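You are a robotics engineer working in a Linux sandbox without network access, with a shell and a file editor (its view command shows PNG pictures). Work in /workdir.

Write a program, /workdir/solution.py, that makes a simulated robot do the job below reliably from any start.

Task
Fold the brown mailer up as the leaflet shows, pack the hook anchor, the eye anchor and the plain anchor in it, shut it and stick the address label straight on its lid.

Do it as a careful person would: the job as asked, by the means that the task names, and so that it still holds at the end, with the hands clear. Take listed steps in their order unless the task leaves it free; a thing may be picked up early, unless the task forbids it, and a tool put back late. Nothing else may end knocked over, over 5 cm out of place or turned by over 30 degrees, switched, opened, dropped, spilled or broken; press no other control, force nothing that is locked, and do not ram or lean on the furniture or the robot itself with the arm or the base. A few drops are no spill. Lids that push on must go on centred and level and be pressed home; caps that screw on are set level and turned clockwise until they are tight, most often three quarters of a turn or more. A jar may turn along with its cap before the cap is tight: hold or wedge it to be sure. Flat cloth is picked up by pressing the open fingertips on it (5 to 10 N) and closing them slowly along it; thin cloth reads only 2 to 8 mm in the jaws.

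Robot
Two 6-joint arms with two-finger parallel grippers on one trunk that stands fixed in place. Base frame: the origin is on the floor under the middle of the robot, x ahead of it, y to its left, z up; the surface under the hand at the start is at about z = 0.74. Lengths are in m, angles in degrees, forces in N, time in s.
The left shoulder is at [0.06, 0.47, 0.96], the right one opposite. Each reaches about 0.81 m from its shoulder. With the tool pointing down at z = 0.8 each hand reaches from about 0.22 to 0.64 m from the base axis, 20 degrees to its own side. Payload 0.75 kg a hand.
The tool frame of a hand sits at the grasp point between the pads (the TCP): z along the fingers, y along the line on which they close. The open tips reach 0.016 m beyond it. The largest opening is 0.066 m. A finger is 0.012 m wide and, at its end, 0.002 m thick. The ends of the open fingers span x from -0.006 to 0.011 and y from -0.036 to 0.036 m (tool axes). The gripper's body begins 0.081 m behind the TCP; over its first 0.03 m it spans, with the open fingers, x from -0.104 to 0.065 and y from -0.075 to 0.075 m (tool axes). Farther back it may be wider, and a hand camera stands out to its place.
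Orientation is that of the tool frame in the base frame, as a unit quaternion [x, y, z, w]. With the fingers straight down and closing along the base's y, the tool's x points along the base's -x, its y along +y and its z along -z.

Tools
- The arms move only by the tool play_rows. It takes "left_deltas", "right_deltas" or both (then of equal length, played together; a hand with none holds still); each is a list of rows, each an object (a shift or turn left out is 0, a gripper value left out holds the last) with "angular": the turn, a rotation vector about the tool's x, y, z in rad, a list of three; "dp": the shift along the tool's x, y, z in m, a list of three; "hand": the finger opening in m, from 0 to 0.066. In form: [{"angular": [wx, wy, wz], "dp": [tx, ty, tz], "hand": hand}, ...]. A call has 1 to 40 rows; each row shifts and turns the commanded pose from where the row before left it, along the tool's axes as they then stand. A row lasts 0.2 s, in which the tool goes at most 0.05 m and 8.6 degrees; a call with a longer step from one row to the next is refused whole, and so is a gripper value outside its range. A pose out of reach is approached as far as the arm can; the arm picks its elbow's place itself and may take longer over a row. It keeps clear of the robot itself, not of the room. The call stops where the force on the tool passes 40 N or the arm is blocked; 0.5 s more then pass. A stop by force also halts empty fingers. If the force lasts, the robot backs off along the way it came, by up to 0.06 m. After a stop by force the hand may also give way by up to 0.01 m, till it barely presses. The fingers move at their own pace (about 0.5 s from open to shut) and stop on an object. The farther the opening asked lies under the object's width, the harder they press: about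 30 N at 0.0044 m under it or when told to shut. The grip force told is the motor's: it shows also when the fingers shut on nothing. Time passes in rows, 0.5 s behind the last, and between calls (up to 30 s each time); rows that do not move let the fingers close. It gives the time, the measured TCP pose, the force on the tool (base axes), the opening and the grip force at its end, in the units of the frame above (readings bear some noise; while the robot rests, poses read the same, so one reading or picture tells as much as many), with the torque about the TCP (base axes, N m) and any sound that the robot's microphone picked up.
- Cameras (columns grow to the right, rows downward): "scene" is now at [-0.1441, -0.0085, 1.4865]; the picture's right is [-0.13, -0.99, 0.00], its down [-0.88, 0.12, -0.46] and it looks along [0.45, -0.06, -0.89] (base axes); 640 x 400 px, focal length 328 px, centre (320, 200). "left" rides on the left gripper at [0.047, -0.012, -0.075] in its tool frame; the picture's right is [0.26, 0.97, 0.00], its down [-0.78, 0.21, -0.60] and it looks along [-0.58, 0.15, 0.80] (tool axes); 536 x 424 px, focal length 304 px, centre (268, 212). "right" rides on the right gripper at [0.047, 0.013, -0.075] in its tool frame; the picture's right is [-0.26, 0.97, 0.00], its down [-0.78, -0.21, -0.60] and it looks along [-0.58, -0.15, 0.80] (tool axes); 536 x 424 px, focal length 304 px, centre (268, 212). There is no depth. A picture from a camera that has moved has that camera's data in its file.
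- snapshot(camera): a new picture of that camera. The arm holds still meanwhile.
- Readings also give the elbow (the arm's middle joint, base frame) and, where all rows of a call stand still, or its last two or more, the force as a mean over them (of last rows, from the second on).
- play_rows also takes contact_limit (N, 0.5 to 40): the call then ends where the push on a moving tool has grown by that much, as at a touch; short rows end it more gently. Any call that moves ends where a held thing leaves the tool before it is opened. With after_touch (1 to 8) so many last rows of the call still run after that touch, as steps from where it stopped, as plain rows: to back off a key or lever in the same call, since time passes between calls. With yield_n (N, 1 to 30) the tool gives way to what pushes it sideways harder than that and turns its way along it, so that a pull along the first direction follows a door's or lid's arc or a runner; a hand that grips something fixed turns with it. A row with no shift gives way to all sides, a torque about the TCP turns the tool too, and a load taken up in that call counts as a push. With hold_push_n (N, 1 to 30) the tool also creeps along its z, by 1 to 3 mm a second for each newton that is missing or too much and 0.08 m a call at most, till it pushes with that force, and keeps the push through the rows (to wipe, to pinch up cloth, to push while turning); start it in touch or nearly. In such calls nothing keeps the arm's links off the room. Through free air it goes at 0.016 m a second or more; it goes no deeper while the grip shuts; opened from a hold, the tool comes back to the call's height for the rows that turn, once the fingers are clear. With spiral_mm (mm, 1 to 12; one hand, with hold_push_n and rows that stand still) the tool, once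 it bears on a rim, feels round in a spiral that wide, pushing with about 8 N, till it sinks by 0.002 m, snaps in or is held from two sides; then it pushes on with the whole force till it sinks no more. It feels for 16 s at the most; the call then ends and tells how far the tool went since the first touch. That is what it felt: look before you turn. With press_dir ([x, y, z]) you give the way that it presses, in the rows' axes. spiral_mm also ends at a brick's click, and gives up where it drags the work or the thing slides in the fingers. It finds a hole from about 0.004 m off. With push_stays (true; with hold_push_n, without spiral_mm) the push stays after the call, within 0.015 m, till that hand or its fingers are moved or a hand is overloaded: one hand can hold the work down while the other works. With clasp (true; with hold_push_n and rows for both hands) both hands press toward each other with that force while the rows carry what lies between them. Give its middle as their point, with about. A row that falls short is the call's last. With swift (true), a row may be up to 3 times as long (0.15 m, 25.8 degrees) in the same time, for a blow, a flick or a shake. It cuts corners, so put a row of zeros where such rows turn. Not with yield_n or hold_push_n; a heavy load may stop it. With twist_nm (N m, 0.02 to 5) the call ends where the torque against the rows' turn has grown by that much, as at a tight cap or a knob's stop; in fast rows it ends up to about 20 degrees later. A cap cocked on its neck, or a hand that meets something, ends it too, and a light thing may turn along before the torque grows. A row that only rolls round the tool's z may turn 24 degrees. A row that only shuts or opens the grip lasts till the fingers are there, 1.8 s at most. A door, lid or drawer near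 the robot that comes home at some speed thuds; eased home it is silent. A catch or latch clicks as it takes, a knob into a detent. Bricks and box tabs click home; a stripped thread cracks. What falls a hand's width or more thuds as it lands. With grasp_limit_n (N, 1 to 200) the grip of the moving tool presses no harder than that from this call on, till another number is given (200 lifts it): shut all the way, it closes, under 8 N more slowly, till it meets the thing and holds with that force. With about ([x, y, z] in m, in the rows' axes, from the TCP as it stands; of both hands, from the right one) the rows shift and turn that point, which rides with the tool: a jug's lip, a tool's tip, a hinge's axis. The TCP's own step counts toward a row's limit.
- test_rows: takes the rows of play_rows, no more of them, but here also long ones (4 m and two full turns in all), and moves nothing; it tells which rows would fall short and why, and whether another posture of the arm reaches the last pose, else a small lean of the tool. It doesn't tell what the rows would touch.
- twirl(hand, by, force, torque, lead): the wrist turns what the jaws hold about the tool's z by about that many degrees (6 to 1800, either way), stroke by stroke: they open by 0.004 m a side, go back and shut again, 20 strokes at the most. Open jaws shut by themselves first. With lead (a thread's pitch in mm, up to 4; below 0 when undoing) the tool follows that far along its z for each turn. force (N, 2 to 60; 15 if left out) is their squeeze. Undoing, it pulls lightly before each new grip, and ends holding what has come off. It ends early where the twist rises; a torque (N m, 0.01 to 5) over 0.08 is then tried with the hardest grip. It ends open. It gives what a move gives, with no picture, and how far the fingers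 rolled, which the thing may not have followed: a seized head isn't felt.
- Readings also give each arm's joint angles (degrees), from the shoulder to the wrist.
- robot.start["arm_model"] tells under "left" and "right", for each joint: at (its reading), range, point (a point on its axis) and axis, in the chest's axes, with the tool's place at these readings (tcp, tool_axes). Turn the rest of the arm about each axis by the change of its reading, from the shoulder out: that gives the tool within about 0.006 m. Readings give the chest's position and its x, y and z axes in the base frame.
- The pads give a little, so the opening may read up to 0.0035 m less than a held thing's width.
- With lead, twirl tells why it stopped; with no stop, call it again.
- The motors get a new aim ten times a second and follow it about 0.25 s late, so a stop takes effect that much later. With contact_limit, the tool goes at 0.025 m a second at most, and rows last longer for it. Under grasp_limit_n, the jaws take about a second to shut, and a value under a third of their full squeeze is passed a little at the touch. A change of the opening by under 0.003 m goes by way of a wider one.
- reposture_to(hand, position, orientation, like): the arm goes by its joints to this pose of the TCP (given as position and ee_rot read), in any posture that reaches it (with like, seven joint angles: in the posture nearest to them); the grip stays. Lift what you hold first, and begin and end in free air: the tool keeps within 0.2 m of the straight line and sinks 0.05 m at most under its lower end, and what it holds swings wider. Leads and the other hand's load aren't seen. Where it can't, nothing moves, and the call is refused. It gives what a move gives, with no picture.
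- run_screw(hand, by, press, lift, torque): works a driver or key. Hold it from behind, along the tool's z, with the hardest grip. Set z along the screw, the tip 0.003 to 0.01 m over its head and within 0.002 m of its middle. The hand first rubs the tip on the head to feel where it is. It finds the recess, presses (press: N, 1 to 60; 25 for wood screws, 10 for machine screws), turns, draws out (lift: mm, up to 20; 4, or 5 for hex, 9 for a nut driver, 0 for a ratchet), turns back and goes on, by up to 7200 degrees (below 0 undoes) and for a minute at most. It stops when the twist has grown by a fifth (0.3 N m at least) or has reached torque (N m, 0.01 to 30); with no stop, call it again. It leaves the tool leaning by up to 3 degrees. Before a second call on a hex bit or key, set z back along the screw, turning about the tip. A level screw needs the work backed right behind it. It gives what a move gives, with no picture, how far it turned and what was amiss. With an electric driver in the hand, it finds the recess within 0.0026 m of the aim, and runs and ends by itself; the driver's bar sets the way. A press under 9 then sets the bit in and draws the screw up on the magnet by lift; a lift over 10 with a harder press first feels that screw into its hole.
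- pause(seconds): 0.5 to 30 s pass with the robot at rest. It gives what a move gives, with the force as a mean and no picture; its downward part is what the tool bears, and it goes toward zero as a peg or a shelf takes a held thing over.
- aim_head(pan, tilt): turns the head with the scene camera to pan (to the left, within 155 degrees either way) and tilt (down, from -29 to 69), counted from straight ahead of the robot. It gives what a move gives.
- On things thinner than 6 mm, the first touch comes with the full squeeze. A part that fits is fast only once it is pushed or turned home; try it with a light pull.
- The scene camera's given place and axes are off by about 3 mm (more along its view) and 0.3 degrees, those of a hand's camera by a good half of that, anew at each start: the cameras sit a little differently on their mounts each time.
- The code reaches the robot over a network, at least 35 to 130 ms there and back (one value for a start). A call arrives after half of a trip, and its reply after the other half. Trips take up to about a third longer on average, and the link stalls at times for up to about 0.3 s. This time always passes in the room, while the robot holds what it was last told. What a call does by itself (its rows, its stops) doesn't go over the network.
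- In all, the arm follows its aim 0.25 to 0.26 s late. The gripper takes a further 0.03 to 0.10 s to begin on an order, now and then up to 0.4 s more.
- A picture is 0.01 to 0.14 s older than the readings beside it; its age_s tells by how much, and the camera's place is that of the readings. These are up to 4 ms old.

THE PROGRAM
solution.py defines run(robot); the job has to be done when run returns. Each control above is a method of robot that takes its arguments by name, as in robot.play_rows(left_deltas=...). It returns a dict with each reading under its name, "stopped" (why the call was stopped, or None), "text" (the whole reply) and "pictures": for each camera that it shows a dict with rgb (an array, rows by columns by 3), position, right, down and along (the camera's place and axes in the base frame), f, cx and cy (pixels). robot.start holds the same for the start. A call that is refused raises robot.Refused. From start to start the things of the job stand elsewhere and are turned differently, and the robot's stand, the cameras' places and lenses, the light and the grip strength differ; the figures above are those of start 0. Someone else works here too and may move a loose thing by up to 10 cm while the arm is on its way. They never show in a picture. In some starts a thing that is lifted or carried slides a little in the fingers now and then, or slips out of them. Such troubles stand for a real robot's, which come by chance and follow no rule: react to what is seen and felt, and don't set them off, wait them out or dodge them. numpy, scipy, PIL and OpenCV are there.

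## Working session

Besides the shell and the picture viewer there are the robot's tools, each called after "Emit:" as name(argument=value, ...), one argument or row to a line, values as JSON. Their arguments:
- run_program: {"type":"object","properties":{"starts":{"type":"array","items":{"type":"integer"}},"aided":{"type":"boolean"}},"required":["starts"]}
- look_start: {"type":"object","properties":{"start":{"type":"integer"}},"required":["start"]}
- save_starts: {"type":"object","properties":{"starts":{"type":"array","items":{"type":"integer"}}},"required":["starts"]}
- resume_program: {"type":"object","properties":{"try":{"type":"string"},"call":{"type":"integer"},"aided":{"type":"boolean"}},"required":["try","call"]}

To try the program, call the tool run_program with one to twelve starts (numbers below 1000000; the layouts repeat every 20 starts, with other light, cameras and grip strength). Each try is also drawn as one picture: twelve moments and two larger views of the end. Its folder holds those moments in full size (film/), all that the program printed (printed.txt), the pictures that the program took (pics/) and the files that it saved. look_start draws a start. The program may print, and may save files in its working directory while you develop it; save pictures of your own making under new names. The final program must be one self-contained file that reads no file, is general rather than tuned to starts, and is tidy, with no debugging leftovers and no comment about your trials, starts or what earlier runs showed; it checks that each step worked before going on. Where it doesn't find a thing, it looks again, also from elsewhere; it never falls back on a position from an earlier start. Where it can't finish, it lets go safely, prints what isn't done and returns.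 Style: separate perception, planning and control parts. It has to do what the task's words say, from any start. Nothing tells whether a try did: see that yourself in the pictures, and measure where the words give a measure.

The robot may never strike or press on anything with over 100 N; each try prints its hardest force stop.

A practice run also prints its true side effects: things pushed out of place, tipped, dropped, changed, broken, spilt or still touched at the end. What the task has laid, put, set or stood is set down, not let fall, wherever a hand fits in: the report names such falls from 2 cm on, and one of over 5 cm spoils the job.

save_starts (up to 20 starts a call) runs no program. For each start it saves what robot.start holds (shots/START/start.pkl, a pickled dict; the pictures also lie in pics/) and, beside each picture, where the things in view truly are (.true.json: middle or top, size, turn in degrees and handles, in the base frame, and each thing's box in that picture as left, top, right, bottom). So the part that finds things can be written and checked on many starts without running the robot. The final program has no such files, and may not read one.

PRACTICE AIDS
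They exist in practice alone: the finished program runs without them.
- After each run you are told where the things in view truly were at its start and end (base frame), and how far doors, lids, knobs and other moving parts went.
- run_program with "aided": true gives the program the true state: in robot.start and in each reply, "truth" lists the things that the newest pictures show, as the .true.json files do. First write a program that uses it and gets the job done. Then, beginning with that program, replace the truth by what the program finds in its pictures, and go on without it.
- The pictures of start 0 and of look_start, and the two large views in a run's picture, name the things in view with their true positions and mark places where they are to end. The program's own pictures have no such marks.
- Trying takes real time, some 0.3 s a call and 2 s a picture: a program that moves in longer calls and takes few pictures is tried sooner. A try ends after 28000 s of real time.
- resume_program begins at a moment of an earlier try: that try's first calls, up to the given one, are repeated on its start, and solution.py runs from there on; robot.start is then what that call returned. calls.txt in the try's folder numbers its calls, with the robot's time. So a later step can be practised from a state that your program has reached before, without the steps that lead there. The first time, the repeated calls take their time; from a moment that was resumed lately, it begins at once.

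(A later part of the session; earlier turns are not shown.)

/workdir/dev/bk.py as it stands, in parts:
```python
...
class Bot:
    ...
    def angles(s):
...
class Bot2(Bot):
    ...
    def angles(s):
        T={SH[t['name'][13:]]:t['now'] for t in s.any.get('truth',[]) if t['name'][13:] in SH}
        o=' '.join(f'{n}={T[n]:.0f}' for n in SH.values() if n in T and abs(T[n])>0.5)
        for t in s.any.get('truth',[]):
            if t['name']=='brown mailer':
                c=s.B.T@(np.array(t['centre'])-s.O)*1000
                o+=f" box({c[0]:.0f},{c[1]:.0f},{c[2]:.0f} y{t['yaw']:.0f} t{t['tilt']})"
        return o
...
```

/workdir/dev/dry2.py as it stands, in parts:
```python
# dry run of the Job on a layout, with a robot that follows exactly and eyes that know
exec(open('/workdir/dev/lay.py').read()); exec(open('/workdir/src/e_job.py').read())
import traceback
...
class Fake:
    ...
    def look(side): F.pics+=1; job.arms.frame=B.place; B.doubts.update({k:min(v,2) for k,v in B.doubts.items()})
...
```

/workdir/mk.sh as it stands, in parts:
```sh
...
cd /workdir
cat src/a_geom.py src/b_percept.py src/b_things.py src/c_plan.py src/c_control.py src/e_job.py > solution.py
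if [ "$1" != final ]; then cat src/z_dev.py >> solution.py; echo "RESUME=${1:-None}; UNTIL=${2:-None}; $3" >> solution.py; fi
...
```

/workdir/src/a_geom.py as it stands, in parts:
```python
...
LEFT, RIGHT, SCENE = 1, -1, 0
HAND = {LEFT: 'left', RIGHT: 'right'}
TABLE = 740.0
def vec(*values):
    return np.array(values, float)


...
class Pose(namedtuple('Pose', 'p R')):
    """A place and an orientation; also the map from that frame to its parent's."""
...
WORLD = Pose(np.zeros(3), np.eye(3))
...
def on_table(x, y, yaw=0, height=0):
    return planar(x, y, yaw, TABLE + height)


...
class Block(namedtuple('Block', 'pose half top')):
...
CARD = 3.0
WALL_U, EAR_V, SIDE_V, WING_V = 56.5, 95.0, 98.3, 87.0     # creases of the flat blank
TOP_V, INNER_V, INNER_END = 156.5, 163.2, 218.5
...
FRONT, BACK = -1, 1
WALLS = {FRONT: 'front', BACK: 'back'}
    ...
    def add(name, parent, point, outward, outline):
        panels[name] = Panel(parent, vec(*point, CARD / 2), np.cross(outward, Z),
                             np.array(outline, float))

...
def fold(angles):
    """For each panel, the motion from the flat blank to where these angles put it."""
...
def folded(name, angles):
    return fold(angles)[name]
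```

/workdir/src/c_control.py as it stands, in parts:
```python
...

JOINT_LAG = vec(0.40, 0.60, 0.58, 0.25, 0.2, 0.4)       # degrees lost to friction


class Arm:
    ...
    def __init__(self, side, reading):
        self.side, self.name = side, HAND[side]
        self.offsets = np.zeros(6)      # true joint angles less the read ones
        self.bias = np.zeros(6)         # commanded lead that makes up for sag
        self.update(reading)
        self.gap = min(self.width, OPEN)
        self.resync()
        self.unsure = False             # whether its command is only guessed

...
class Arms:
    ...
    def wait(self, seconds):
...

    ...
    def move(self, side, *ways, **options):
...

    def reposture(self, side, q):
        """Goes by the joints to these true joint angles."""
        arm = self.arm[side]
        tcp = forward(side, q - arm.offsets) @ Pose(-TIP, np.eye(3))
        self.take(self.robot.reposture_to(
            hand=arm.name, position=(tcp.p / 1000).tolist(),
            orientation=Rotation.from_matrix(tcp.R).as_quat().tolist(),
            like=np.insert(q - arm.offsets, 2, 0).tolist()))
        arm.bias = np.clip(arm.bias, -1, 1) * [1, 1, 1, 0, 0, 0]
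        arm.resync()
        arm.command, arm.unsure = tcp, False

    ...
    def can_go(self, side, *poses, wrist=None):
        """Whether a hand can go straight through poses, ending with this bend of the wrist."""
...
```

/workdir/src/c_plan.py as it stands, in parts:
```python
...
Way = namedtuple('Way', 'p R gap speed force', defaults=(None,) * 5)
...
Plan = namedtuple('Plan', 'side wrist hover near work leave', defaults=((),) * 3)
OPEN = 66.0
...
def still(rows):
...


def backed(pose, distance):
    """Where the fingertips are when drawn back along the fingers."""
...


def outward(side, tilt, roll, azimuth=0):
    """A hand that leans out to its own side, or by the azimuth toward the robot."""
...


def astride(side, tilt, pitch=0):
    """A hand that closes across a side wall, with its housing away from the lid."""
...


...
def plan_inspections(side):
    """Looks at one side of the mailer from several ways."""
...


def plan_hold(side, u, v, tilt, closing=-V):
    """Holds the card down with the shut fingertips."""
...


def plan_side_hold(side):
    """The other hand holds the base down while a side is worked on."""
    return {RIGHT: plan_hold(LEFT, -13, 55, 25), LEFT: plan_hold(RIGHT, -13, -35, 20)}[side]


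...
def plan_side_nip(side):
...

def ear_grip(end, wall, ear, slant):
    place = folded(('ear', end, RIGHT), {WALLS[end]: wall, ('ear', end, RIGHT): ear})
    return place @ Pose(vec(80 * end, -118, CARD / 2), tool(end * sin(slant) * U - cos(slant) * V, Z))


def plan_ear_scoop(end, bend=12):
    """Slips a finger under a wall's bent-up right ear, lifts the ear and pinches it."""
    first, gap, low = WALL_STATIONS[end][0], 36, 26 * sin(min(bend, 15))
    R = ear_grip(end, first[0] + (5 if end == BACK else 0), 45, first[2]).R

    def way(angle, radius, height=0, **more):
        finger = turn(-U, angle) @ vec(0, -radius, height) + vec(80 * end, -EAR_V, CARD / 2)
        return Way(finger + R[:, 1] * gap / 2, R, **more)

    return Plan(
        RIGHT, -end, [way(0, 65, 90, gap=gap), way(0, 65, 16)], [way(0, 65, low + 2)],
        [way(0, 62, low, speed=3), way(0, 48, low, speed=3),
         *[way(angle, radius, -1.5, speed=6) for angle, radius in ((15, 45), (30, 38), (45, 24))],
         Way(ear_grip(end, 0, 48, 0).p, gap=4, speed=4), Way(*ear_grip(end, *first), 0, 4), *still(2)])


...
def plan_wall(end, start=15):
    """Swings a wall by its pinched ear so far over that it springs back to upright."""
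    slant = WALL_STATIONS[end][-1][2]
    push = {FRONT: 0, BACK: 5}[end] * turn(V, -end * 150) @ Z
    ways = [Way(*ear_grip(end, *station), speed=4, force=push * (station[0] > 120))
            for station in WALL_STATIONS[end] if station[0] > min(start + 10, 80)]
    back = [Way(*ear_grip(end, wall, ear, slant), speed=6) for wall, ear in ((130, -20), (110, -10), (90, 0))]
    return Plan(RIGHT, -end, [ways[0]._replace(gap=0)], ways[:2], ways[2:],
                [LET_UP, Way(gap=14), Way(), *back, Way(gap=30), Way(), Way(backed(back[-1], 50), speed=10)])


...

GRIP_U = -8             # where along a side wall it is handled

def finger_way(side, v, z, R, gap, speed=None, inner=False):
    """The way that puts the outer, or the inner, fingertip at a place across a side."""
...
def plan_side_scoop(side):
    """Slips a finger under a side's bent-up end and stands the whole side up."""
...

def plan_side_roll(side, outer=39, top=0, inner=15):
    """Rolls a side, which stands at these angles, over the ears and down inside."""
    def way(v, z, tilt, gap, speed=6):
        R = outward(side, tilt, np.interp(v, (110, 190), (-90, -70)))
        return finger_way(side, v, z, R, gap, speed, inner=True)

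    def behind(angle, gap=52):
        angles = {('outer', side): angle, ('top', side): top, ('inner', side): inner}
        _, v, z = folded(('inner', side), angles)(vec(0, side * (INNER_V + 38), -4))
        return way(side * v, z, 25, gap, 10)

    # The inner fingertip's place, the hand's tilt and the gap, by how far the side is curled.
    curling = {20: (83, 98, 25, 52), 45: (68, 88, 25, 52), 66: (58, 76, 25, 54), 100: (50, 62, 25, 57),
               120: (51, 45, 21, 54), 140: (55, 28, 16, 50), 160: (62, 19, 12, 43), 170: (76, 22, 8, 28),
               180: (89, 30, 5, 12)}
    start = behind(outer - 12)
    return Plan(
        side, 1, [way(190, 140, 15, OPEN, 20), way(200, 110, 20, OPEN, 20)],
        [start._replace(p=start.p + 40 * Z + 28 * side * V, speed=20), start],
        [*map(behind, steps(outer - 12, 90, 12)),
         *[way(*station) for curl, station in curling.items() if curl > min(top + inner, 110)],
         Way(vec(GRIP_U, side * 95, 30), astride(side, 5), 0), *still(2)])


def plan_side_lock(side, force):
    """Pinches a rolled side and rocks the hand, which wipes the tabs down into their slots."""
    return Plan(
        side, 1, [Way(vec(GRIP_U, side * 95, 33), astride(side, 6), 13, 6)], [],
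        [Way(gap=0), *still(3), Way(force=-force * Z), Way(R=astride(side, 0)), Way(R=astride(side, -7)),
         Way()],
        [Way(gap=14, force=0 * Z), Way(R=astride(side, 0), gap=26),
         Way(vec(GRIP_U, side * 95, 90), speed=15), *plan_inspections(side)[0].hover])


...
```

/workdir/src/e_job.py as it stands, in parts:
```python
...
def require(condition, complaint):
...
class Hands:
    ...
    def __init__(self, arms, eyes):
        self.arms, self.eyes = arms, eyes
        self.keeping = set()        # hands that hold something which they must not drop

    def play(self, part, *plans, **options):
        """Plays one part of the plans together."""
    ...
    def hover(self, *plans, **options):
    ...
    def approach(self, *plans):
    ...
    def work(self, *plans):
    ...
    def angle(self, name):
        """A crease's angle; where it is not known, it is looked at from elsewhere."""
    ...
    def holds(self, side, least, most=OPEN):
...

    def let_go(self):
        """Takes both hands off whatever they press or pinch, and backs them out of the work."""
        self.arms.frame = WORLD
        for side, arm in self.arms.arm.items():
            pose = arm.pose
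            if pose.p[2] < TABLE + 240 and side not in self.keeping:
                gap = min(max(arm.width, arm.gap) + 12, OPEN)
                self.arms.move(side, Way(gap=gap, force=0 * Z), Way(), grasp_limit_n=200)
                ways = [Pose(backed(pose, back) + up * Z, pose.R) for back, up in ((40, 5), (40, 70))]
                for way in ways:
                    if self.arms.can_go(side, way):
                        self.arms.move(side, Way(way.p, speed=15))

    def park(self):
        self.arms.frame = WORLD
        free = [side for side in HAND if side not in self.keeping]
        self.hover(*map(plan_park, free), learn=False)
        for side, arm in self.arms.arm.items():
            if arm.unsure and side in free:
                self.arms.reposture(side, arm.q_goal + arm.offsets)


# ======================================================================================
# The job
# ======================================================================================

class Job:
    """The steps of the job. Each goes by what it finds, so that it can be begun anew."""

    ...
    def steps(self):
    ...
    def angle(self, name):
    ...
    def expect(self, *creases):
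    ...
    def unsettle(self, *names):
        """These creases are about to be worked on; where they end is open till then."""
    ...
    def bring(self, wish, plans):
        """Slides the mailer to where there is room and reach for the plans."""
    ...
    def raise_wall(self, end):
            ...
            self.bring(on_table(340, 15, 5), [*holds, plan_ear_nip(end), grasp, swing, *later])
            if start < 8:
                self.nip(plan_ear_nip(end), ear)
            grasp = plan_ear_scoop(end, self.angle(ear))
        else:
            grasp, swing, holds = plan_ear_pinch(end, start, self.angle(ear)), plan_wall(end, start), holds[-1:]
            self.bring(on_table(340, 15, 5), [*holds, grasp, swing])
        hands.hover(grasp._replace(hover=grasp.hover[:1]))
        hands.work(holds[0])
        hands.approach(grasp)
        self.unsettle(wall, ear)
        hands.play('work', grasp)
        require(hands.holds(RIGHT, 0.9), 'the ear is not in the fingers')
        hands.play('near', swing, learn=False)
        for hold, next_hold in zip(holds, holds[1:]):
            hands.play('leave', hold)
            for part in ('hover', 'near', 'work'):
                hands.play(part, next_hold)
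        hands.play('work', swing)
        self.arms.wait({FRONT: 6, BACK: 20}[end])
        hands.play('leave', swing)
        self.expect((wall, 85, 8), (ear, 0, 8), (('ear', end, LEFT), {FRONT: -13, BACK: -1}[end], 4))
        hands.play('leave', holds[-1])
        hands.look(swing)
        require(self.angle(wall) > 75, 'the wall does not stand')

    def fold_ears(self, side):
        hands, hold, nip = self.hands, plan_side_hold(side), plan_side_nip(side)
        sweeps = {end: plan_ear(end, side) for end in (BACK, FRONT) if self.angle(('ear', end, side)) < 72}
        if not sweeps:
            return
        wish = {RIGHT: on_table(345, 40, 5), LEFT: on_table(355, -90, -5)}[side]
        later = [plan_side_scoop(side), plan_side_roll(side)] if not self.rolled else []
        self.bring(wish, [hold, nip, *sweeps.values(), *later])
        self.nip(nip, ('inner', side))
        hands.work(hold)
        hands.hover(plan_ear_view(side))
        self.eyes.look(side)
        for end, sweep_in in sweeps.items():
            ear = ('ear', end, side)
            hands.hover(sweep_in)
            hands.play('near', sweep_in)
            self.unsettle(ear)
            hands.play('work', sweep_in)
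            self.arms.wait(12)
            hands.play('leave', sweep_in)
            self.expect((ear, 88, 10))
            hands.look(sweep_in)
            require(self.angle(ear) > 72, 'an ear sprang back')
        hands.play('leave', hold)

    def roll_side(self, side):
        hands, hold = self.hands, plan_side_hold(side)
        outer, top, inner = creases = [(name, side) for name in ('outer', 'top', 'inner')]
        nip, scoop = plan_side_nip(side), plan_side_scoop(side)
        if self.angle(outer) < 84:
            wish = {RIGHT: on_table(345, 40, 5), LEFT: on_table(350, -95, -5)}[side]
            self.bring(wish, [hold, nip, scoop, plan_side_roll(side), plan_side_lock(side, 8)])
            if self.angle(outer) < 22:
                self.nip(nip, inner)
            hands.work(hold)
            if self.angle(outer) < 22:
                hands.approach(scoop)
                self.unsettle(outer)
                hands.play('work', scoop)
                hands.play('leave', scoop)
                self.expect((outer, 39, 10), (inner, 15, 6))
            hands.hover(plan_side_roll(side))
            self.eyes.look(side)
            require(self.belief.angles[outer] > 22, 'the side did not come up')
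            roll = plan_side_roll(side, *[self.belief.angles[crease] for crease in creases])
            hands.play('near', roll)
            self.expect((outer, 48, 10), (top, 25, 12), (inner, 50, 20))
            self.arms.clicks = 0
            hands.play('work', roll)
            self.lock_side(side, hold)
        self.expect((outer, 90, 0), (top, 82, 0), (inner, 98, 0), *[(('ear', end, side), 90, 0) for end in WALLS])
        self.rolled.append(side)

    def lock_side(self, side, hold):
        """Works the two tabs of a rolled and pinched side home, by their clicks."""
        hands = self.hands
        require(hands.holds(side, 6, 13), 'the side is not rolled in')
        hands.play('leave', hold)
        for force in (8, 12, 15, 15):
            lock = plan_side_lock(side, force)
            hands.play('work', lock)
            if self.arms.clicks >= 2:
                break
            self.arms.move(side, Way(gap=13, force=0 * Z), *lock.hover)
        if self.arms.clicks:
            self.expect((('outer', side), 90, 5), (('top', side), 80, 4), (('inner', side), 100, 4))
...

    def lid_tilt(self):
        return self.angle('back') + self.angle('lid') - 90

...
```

```bash
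cd /workdir && cp -r src old/src4 && python3 - <<'E'
import re
def sub(f,a,b,n=1):
    s=open(f).read(); assert s.count(a)>=1,(f,a); s=s.replace(a,b) if n==0 else s.replace(a,b,n); open(f,'w').write(s)
f='src/c_control.py'
sub(f,"JOINT_LAG = vec(0.40, 0.60, 0.58, 0.25, 0.2, 0.4)       # degrees lost to friction\n","JOINT_LAG = vec(0.40, 0.60, 0.58, 0.25, 0.2, 0.4)       # degrees lost to friction\nJOINT_LEAD = vec(0, -0.8, -0.45, 0, 0, 0)               # degrees that make up for the usual sag\n")
sub(f,"self.bias = np.zeros(6)         # commanded lead that makes up for sag","self.bias = JOINT_LEAD          # commanded joint angles less the read ones, at rest")
sub(f,"arm.bias = np.clip(arm.bias, -1, 1) * [1, 1, 1, 0, 0, 0]","arm.bias = JOINT_LEAD")
f='src/c_plan.py'
sub(f,"plan_hold(LEFT, -13, 55, 25)","plan_hold(LEFT, -13, 42, 25)")
sub(f,'''def ear_grip(end, wall, ear, slant):
    place = folded(('ear', end, RIGHT), {WALLS[end]: wall, ('ear', end, RIGHT): ear})
    return place @ Pose(vec(80 * end, -118, CARD / 2), tool''','''EAR_GRIPS = {FRONT: (-80, 23), BACK: (80, 23)}     # u, and the way from the ear's crease
WALL_PUSH = {FRONT: 0, BACK: 5}
WALL_WAIT = {FRONT: 6, BACK: 20}


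def ear_grip(end, wall, ear, slant):
    place, (u, radius) = folded(('ear', end, RIGHT), {WALLS[end]: wall, ('ear', end, RIGHT): ear}), EAR_GRIPS[end]
    return place @ Pose(vec(u, -EAR_V - radius, CARD / 2), tool''')
sub(f,"+ vec(80 * end, -EAR_V, CARD / 2)\n        return Way(finger","+ vec(u, -EAR_V, CARD / 2)\n        return Way(finger")
sub(f,"    R = ear_grip(end, first[0] + (5 if end == BACK else 0), 45, first[2]).R\n","    R, (u, depth) = ear_grip(end, first[0] + (5 if end == BACK else 0), 45, first[2]).R, EAR_GRIPS[end]\n")
sub(f,"(30, 38), (45, 24))],","(30, 38), (45, depth + 1))],")
sub(f,"push = {FRONT: 0, BACK: 5}[end] *","push = WALL_PUSH[end] *")
sub(f,'''GRIP_U = -8  ''','''def plan_erect(side):
    """Pushes both walls upright from behind, so that their ears sink below the side's top."""
    def way(u, v, z, speed=None):
        return Way(vec(u, side * v, z), speed=speed)

    return Plan(
        side, -1, [Way(vec(-85, side * 170, 110), outward(side, 45, -60), 0)], [],
        [way(-88, 125, 65), way(-85, 86, 40, 15), way(-62, 86, 40, 4), Way(), way(-78, 90, 42, 8),
         way(-80, 165, 90), way(0, 195, 125), way(135, 175, 115), way(125, 118, 110),
         way(56, 118, 112, 8), Way(), way(90, 125, 112, 8), way(90, 190, 120)])


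GRIP_U = -8  ''')
s=open(f).read(); a=s.index('def plan_side_roll'); b=s.index('def plan_side_lock')
s=s[:a]+'''def plan_side_roll(side, outer=39, top=0, inner=15):
    """Rolls a side, which stands at these angles, over the ears and down inside."""
    def way(v, z, tilt, gap, speed=6):
        R = outward(side, tilt, np.interp(v, (110, 190), (-90, -70)))
        return finger_way(side, v, z, R, gap, speed, inner=True)

    def behind(angle):
        """A finger behind the inner panel, or behind the outer one if the side is curled."""
        places = fold({('outer', side): angle, ('top', side): top, ('inner', side): inner})
        if top + inner > 60:
            _, v, z = places['outer', side](vec(0, side * (SIDE_V + 44), -1))
            return finger_way(side, side * v, z, outward(side, 40, -72), OPEN, 8)
        _, v, z = places['inner', side](vec(0, side * (INNER_V + 38), -4))
        return way(side * v, z, 25, 52, 10)

    # The inner fingertip's place, the hand's tilt and the gap, by how far the side is curled.
    curling = {20: (83, 98, 25, 52), 45: (68, 88, 25, 52), 60: (58, 76, 25, 54), 90: (50, 62, 25, 57),
               110: (51, 45, 21, 54), 135: (55, 28, 16, 50), 145: (62, 19, 12, 43), 160: (76, 22, 8, 28),
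               175: (89, 30, 5, 12)}
    start = behind(outer - 12)
    return Plan(
        side, 1, [way(190, 140, 15, OPEN, 20), way(200, 110, 20, OPEN, 20)],
        [start._replace(p=start.p + 40 * Z + 28 * side * V, speed=20), start],
        [*map(behind, steps(outer - 12, 90, 12)),
         *[way(*station) for curl, station in curling.items() if curl > min(top + inner, 80)],
         Way(vec(GRIP_U, side * 95, 30), astride(side, 5), 0), *still(2)],
        [way(76, 35, 8, 34)._replace(force=0 * Z), way(48, 50, 21, OPEN, 10), way(45, 95, 25, OPEN, 10),
         *plan_inspections(side)[0].hover])


'''+s[b:]
open(f,'w').write(s)
f='src/e_job.py'
sub(f,"self.arms.wait({FRONT: 6, BACK: 20}[end])","self.arms.wait(WALL_WAIT[end])")
s=open(f).read(); a=s.index('    def roll_side'); b=s.index('    def lid_tilt')
s=s[:a]+'''    def roll_side(self, side):
        hands, hold = self.hands, plan_side_hold(side)
        outer, top, inner = creases = [(name, side) for name in ('outer', 'top', 'inner')]
        nip, scoop = plan_side_nip(side), plan_side_scoop(side)
        erect = [] if self.rolled else [plan_erect(side)]

        def rolling():
            return plan_side_roll(side, *[self.belief.angles[crease] for crease in creases])

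        if self.angle(outer) < 84:
            wish = {RIGHT: on_table(345, 40, 5), LEFT: on_table(350, -95, -5)}[side]
            flat = self.angle(outer) < 22
            plans = [nip, scoop, plan_side_roll(side)] if flat else [rolling()]
            self.bring(wish, [hold, *erect, *plans, plan_side_lock(side, 8)])
            if flat:
                self.nip(nip, inner)
            hands.work(hold)
            for plan in erect:
                hands.hover(plan)
                hands.play('work', plan)
                self.expect(*[(wall, 86, 3) for wall in WALLS.values()])
            if flat:
                hands.approach(scoop)
                self.unsettle(outer)
                hands.play('work', scoop)
                hands.play('leave', scoop)
                self.expect((outer, 39, 10), (inner, 15, 6))
            hands.hover(plan_side_roll(side))
            self.eyes.look(side)
            require(self.belief.angles[outer] > 22, 'the side did not come up')
            roll = rolling()
            hands.play('near', roll)
            self.expect((outer, 51, 10), (top, 32, 4), (inner, 68, 12))
            self.lock_side(side, roll)
            hands.play('leave', hold)
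            self.eyes.look(side)
            require(self.angle(outer) > 84, 'the side did not lock')
        self.expect((outer, 90, 0), (top, 82, 0), (inner, 98, 0), *[(('ear', end, side), 90, 0) for end in WALLS])
        self.rolled.append(side)

    def lock_side(self, side, roll):
        """Rolls a side in, and works its two tabs home by their clicks."""
        arms, hands = self.arms, self.hands
        arms.clicks = 0
        hands.play('work', roll)
        for force in (8, 14, 20) if hands.holds(side, 6, 13) else ():
            lock = plan_side_lock(side, force)
            hands.play('work', lock)
            if arms.clicks >= 2:
                break
            arms.move(side, Way(gap=13, force=0 * Z), *lock.hover)
        if arms.clicks:
            self.expect((('outer', side), 90, 5), (('top', side), 80, 4), (('inner', side), 100, 4))
        hands.play('leave', plan_side_lock(side, 0) if arms.clicks else roll)

'''+s[b:]
a=s.index('    def let_go'); b=s.index('    def park')
s=s[:a]+'''    def let_go(self):
        """Backs both hands out of the work; one that holds the card down goes last."""
        arms = self.arms
        arms.frame = WORLD
        for side in sorted(set(HAND) - self.keeping, key=lambda side: side in self.holding):
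            pose = arms.arm[side].pose
            if pose.p[2] < TABLE + 240:
                arms.move(side, Way(gap=0 if side in self.holding else OPEN, force=0 * Z), Way(),
                          grasp_limit_n=200)
                for back, up in ((40, 5), (40, 70)):
                    if arms.can_go(side, Pose(backed(pose, back) + up * Z, pose.R)):
                        arms.move(side, Way(backed(pose, back) + up * Z, speed=15))
        self.holding.clear()

    def hold(self, plan, looking=True):
        """Holds the card down until `release`."""
        self.hover(plan)
        if looking:
            self.look(plan)
        self.holding.add(plan.side)
        self.play('near', plan)
        self.play('work', plan)

    def release(self, plan):
        self.play('leave', plan)
        self.holding.remove(plan.side)

'''+s[b:]
s=s.replace("        self.keeping = set()        # hands that hold something which they must not drop\n","        self.keeping = set()        # hands that grip something which they must not drop\n        self.holding = set()        # hands that hold the card down\n")
s=s.replace("hands.work(holds[0])","hands.hold(holds[0])").replace("hands.work(hold)","hands.hold(hold)")
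s=s.replace("""            hands.play('leave', hold)
            for part in ('hover', 'near', 'work'):
                hands.play(part, next_hold)
""","""            hands.release(hold)
            hands.hold(next_hold, looking=False)
""").replace("hands.play('leave', holds[-1])","hands.release(holds[-1])").replace("hands.play('leave', hold)","hands.release(hold)")
s=s.replace("later = [plan_side_scoop(side), plan_side_roll(side)] if not self.rolled else []","later = [plan_erect(side), plan_side_scoop(side), plan_side_roll(side)] if not self.rolled else []")
open(f,'w').write(s)
E
grep -n "hold" src/e_job.py | head -50; (OMP_NUM_THREADS=1 timeout 500 python3 dev/dry2.py 4 19 > /tmp/d19.txt 2>&1 & OMP_NUM_THREADS=1 timeout 500 python3 dev/dry2.py 4 4 > /tmp/d4.txt 2>&1; wait); cut -c1-170 /tmp/d19.txt | head -60; echo; cut -c1-170 /tmp/d4.txt | grep -v "card" | head -30
```

```text
97:        self.holding = set()        # hands that hold the card down
157:    def holds(self, side, least, most=OPEN):
161:        """Backs both hands out of the work; one that holds the card down goes last."""
164:        for side in sorted(set(HAND) - self.keeping, key=lambda side: side in self.holding):
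167:                arms.move(side, Way(gap=0 if side in self.holding else OPEN, force=0 * Z), Way(),
172:        self.holding.clear()
174:    def hold(self, plan, looking=True):
179:        self.holding.add(plan.side)
185:        self.holding.remove(plan.side)
297:            held = self.hands.holds(plan.side, 53)
308:        holds = {FRONT: [plan_hold(LEFT, 25, 30, 35, V)],
309:                 BACK: [plan_hold(LEFT, 5, 20, 20, V), plan_hold(LEFT, -20, 204, 10, V)]}[end]
313:            self.bring(on_table(340, 15, 5), [*holds, plan_ear_nip(end), grasp, swing, *later])
318:            grasp, swing, holds = plan_ear_pinch(end, start, self.angle(ear)), plan_wall(end, start), holds[-1:]
319:            self.bring(on_table(340, 15, 5), [*holds, grasp, swing])
321:        hands.hold(holds[0])
325:        require(hands.holds(RIGHT, 0.9), 'the ear is not in the fingers')
327:        for hold, next_hold in zip(holds, holds[1:]):
328:            hands.release(hold)
329:            hands.hold(next_hold, looking=False)
334:        hands.release(holds[-1])
339:        hands, hold, nip = self.hands, plan_side_hold(side), plan_side_nip(side)
345:        self.bring(wish, [hold, nip, *sweeps.values(), *later])
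347:        hands.hold(hold)
361:        hands.release(hold)
364:        hands, hold = self.hands, plan_side_hold(side)
376:            self.bring(wish, [hold, *erect, *plans, plan_side_lock(side, 8)])
379:            hands.hold(hold)
397:            hands.release(hold)
408:        for force in (8, 14, 20) if hands.holds(side, 6, 13) else ():
446:            require(hands.holds(RIGHT, 8, 22), 'the anchor has slipped')
448:            if hands.holds(RIGHT, 8, 22):
473:        require(hands.holds(RIGHT, 8, 22), 'the anchor is not in the fingers')
19 time 904 calls 262 pics 84 repostures 21 raise the fr(328,27,5) fold the ear(333,52,10) fold the ear(355,-102,-15) roll the sid(350,-95,0) seat the sid(390,-25,0)
    dev 1 raise the back wall [ 54.   8. 106. -18.  71.  55.] [  23.    9.  113. -137.  -70.  155.]
    dev -3 roll the side on the right [ 10. -15. 114.   0.  81.  10.] [  25.    3.  124. -123.  -55.   10.]
    dev -18 roll the side on the left [ 10. -15. 114.   0.  81.  10.] [  37.    5.  115. -142.  -45.   13.]
    other 0 roll the side on the left|lock_side:410<roll_side:396|work|left [-8. 95. 30.] 
    other 0 roll the side on the left|lock_side:416<roll_side:396|leave|left [-8. 95. 30.] 
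    card base finger -1 pack the hook anchor|pack:452|leave|right [29. 17.  7.] 
    card base finger 3 pack the eye anchor|pack:452|leave|right [-12.  17.   7.] 
    card base finger 1 pack the plain anchor|pack:452|leave|right [ 8. 32.  7.] 

4 time 908 calls 268 pics 84 repostures 25 raise the fr(328,15,10) fold the ear(333,52,10) fold the ear(367,-90,-10) roll the sid(350,-83,5) seat the sid(390,-25,0)
    dev -1 raise the back wall [ 53.   6. 109. -18.  69.  49.] [  21.   10.  112. -140.  -74.  151.]
    dev -3 roll the side on the right [ 10. -15. 114.   0.  81.  10.] [  25.    3.  124. -123.  -55.   10.]
    dev -10 roll the side on the left [ 10. -15. 114.   0.  81.  10.] [  36.    3.  118. -142.  -42.   17.]
    other 0 roll the side on the left|lock_side:410<roll_side:396|work|left [-8. 95. 30.] 
    other 0 roll the side on the left|lock_side:416<roll_side:396|leave|left [-8. 95. 30.] 
    joint 4 seat the sides|prepare:125<park:190||right [-130. -229.  180.] [  22.  -25.  141.   22.   59. -174.]
    joint 4 seat the sides|prepare:126<park:190|repost|right [-130. -229.  180.] [  22.  -25.  141.   22.   59. -174.]
```

```bash
cd /workdir; ls; cat mk.sh; wc -l src/*; cat src/z_dev.py
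```

```text
__pycache__
dev
mk.sh
mont.py
old
pics
pr.sh
runs
shots
solution.py
src
start0
v
#!/bin/bash
# usage: mk.sh "RESUME" "UNTIL"   |   mk.sh final
cd /workdir
cat src/a_geom.py src/b_percept.py src/b_things.py src/c_plan.py src/c_control.py src/e_job.py > solution.py
if [ "$1" != final ]; then cat src/z_dev.py >> solution.py; echo "RESUME=${1:-None}; UNTIL=${2:-None}; $3" >> solution.py; fi
python3 -m py_compile solution.py && wc -l solution.py
   308 src/a_geom.py
   460 src/b_percept.py
   131 src/b_things.py
   225 src/c_control.py
   600 src/c_plan.py
   596 src/e_job.py
   159 src/z_dev.py
  2479 total


# ---------------------------------------------------------------- development harness
import pickle, glob, sys, time, traceback
np.set_printoptions(precision=1,suppress=True,linewidth=200)
SH={'front wall':('F','front'),'back wall':('B','back'),'lid':('Lid','lid'),'tuck flap':('T','flap'),'left front ear':('lfe',('ear',-1,1)),'right front ear':('rfe',('ear',-1,-1)),'left back ear':('lbe',('ear',1,1)),'right back ear':('rbe',('ear',1,-1)),'left outer wall':('Lo',('outer',1)),'right outer wall':('Ro',('outer',-1)),'left wall top':('Lt',('top',1)),'right wall top':('Rt',('top',-1)),'left inner wall':('Li',('inner',1)),'right inner wall':('Ri',('inner',-1)),'left lid wing':('lw',('wing',1)),'right lid wing':('rw',('wing',-1))}
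VERBOSE=()
class Spy:
    def __init__(s,robot,n=0):
        s.r=robot; s.start=robot.start; s.n=n; s.Refused=robot.Refused; s.T={}; s.seen=set(); s.note(robot.start); s.last=robot.start
    def note(s,r):
        if 'truth' in r:
            s.seen={t['name'] for t in r['truth']}
            for t in r['truth']: s.T[t['name']]=t
    def __getattr__(s,k):
        f=getattr(s.r,k)
        def g(**a):
            try: r=f(**a)
            except s.Refused as e: print('  !! refused',k,str(e)[:300]); raise
            s.n+=1; s.note(r); s.pic=r['pictures'][a['camera']] if k=='snapshot' else None; s.last=r if 'clock' in r else s.last
            x=[l for l in r['text'].split('\n') if any(w in l for w in('short','sound','click','thud','heard'))]
            if k!='snapshot' and 'job' in LAST:
                o=f'{s.n} {k} t={s.last["clock"]:.0f}'
                for side in HAND:
                    arm=copy(LAST['job'].arms.arm[side]); arm.update(s.last); c=inverse(side,arm.command@Pose(TIP,np.eye(3)),arm.q); fr=LAST['job'].arms.frame
                    o+=f"\n   {arm.name[0]} {fr.inv(arm.pose.p)} e{fr.R.T@(arm.pose.p-arm.goal.p)} F{fr.R.T@arm.felt} w{arm.width:.1f} q{arm.q.round()} c-q{None if c is None else c-arm.q} b{arm.bias}"
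                o+='\n   '+truths(s,NAMES)+''.join(f" | {k_[:5]} {np.round(1000*vec(*t['centre']))} {t.get('yaw')} {t.get('tilt') or ''}" for k_,t in s.T.items() if k_ in s.seen and k_ in('brown mailer','orange sample tray','label feeder','address label','hook anchor','eye anchor','plain anchor'))
                open('trace.txt','a').write(o+'\n')
            if VERBOSE and k!='snapshot':
                print('     >',s.n,k,[l[:200] for l in r['text'].split('\n') if not re.match(r'(left|right)_|chest|head|clock',l)])
                for side in VERBOSE:
                    arm=LAST['job'].arms.arm[side]; arm.update(r); c=postures(side,arm.command@Pose(TIP,np.eye(3)))[np.sign(arm.q[4])]
                    print('       q',arm.q,'cmd-q',wrap(c-arm.q),'bias',arm.bias,'off',arm.offsets,'j3',r[arm.name+'_joint angles'][2])
            if r['stopped'] or x: print('  !!',s.n,(r['stopped'] or '')[:130],[l[:150] for l in x if l not in (r['stopped'] or '')])
            return r
        return g
    def box(s):
        t=s.T['brown mailer']; return on_table(1000*t['centre'][0],1000*t['centre'][1],t['yaw']+90)
CLASSES={c.__name__:c for c in (Arm,Arms,Eyes,Hands,Belief,Job,Pose,Block)}
def pack(x):
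    if isinstance(x,(Pose,Block)): return {'@nt':type(x).__name__,'v':[pack(v) for v in x]}
    if isinstance(x,dict): return {k:pack(v) for k,v in x.items()}
    if isinstance(x,list): return [pack(v) for v in x]
    if isinstance(x,(Arm,Belief)): return {'@ob':type(x).__name__,'v':pack(x.__dict__)}
    return x
def unpack(x):
    if isinstance(x,dict) and '@nt' in x: return CLASSES[x['@nt']](*map(unpack,x['v']))
    if isinstance(x,dict) and '@ob' in x: o=object.__new__(CLASSES[x['@ob']]); o.__dict__=unpack(x['v']); return o
    if isinstance(x,dict): return {k:unpack(v) for k,v in x.items()}
    if isinstance(x,list): return [unpack(v) for v in x]
    return x
def plain(o): return pack({k:({a.name for a in v} if k=='picked' else v) for k,v in o.__dict__.items() if not isinstance(v,(Spy,Arms,Eyes,Hands,Belief))})
def save(job,index):
    s=job.arms.robot
    pickle.dump(dict(arms=plain(job.arms),eyes=plain(job.eyes),job=plain(job),belief=pack(job.belief.__dict__),T=s.T,index=index),open(f'st{s.n}.pkl','wb'))
def load(robot,run_,n):
    d=pickle.load(open(glob.glob(f'/workdir/runs/{run_}*/st{n}.pkl')[0],'rb')); job=Job(Spy(robot,n)); job.arms.robot.T={**d['T'],**job.arms.robot.T}
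    for k,o in (('arms',job.arms),('eyes',job.eyes),('job',job),('belief',job.belief)): o.__dict__.update(unpack(d[k]))
    job.picked={a for a in ANCHORS if a.name in job.picked}
    return job,d['index']
def report(B,s,before=None):
    o=''
    if 'brown mailer' in s.seen:
        t=s.box(); e=t.inv@B.place; o+=f' err({e.p[0]:.1f},{e.p[1]:.1f},{e.p[2]:.1f},{e.yaw:.1f}) at({t.p[0]:.0f},{t.p[1]:.0f},{wrap(t.yaw):.0f})'
        if s.T['brown mailer']['tilt']: o+=f" TILT{s.T['brown mailer']['tilt']}"
    for k,(v,key) in SH.items():
        if 'brown mailer '+k in s.seen:
            t=s.T['brown mailer '+k]['now']; b=B.angles[key]
            if abs(t-b)>4 or (before is not None and before[key]>4.5) or (key=='back' and t>1 and before is not None and LAST.get('B')!=round(t) and not LAST.update(B=round(t))): o+=f" {v}{b:.0f}/{t:.0f}"+('?' if B.doubts[key]>5 else '')
        elif B.doubts[key]>=5 or (before is not None and before[key]>4.5): o+=f" {v}{B.angles[key]:.0f}"+('?' if B.doubts[key]>5 else '')
    return o
def squeeze(p): return {**p,'rgb':cv2.imencode('.png',np.asarray(p['rgb']))[1]}
LAST={}
_track=track
def track(*a,**k):
    LAST['fit']=f=_track(*a,**k); return f
def logged(name):
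    f=getattr(Belief,name)
    def g(self,view,*a):
        s=LAST['spy']; before=dict(self.doubts); state=pack(dict(self.__dict__)); t=time.process_time(); LAST['depth']=LAST.get('depth',0)+1
        state=pickle.loads(pickle.dumps(state))
        try: ok=f(self,view,*a)
        finally: LAST['depth']-=1
        if not LAST['depth']:
            fit=LAST['fit']; who='search' if name=='search' else CAMERAS[a[0]]
            pickle.dump(dict(pic=squeeze(s.pic),belief=state,args=pack(list(a)),T=s.T,seen=s.seen,kind=name,gap=LAST['job'].arms.arm[a[0]].width if name=='see' and a[0] else 0),open(f'v{s.n}.pkl','wb'))
            print(f"{s.n} {who} {'ok' if ok else 'NO'} {fit.score:.2f}/{fit.pieces}"+report(self,s,before)+(f' {time.process_time()-t:.0f}s' if name=='search' else ''))
        return ok
    setattr(Belief,name,g)
logged('see'); logged('search')
_play=Hands.play
def truths(s,keys):
    o=''
    for k,(v,key) in SH.items():
        if key in keys and 'brown mailer '+k in s.T: o+=f" {v}={s.T['brown mailer '+k]['now']:.0f}"+('' if 'brown mailer '+k in s.seen else '~')
    return o
SPLIT={}
def play(self,part,*plans,**k):
    caller=sys._getframe(1); key=(caller.f_code.co_name,part,len(getattr(plans[0],part)))
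    if key in SPLIT and not k.pop('piece',0):
        cuts=[0,*SPLIT[key],key[2]]
        for a,b in zip(cuts,cuts[1:]): play(self,part,*[p._replace(**{part:getattr(p,part)[a:b]}) for p in plans],**k)
        return
    try: _play(self,part,*plans,**k)
    finally:
        if part in LOGPARTS:
            A=self.arms; fr=sys._getframe(1); names=[]
            while fr and fr.f_code.co_name not in('attempt','counted'): names.append(f'{fr.f_code.co_name}:{fr.f_lineno}'); fr=fr.f_back
            o=f'{A.robot.n}   {part} {names[-1] if names else ""}'
            for p in plans:
                side=p.side; x=A.at(side).p; e=x-A.goal(side).p; F=A.frame.R.T@A.arm[side].felt
                o+=f" {HAND[side][0]}({x[0]:.0f},{x[1]:.0f},{x[2]:.0f}) e({e[0]:.1f},{e[1]:.1f},{e[2]:.1f}) F({F[0]:.0f},{F[1]:.0f},{F[2]:.0f}) w{A.arm[side].width:.1f}"
            if part=='work':
                o+=truths(A.robot,[n for n,d in self.eyes.belief.doubts.items() if d==UNKNOWN])
                if 'brown mailer' in A.robot.seen:
                    e=A.frame.inv@A.robot.box(); t=A.robot.T['brown mailer']['tilt']
                    if t or SPLIT: o+=f' box({e.p[0]:.0f},{e.p[1]:.0f},{e.yaw:.0f}) tilt{t}'
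            if part=='work' or max(np.linalg.norm(A.at(p.side).p-A.goal(p.side).p) for p in plans)>(4 if part=='near' else 12): print(o)
Hands.play=play; LOGPARTS=('work','near','hover','leave')
_resync=Arm.resync
def resync(self):
    if sys._getframe(1).f_code.co_name=='home_in': e=self.goal.inv@self.pose; print(f'  ~~ {LAST["spy"].n} {self.name} off',e.p,np.degrees(rotvec(e.R)))
    _resync(self)
Arm.resync=resync
def spy_on(name,truth):
    f=globals()[name]
    def g(view,*a,**k):
        r=f(view,*a,**k); s=LAST['spy']; score,pose=r if name=='find_anchor' else (0,r)
        if name!='find_feeder' or a:
            pickle.dump(dict(pic=squeeze(s.pic),pose=pack(view.pose),args=pack([tuple(x)[:1] if isinstance(x,Anchor) else x for x in a]),T=s.T,kind=name),open(f'f{s.n}.pkl','wb'))
        t=truth(s,a); o=''
        if pose is not None and t is not None: e=t.inv@pose; o=f'err({e.p[0]:.1f},{e.p[1]:.1f},{e.p[2]:.1f},{e.yaw:.1f})'
        if name!='find_feeder' or a or pose is None or (t is not None and np.linalg.norm(e.p)>8): print(f'{s.n} {name} {score:.2f}',None if pose is None else pose.p.round(),o)
        return r
    globals()[name]=g
def t_anchor(s,a):
    if a[0].name+' anchor' not in s.seen: return None
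    t=s.T[a[0].name+' anchor']; d=vec(cos(t['yaw']),sin(t['yaw']),0); return Pose(1000*vec(*t['centre'])+(33-a[0].length/2)*d,turn(Z,t['yaw']))
def t_label(s,a):
    if 'address label' not in s.seen: return None
    t=s.T['address label']; return Pose(1000*vec(*t['centre']),turn(Z,t['yaw']+90))
spy_on('find_anchor',t_anchor); spy_on('find_feeder',t_label); spy_on('find_label',t_label)
def run(robot):
    job,first=load(robot,*RESUME) if RESUME else (Job(Spy(robot)),0)
    LAST['job']=job; s=LAST['spy']=job.arms.robot; steps_=job.steps(); summary=[]
    for index in range(first,len(steps_)):
        name,step=steps_[index]
        if UNTIL and UNTIL in name: break
        save(job,index); print(f'## {s.n} {name} t={s.last["clock"]:.0f}'); count=[0]
        def counted(): count[0]+=1; step()
        try: ok=job.attempt(name,counted)
        except Exception: traceback.print_exc(file=sys.stdout); ok=False
        if count[0]!=1 or not ok: summary.append(f'{name} x{count[0]}'+('' if ok else ' FAILED'))
        if not ok: break
    else: index+=1
    save(job,index)
    try: job.hands.park()
    except Exception as e: print(e)
    print('\n'*3+' '*2200); print('END',s.n,f'step {index}/{len(steps_)} t={s.last["clock"]:.0f}',summary)
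```

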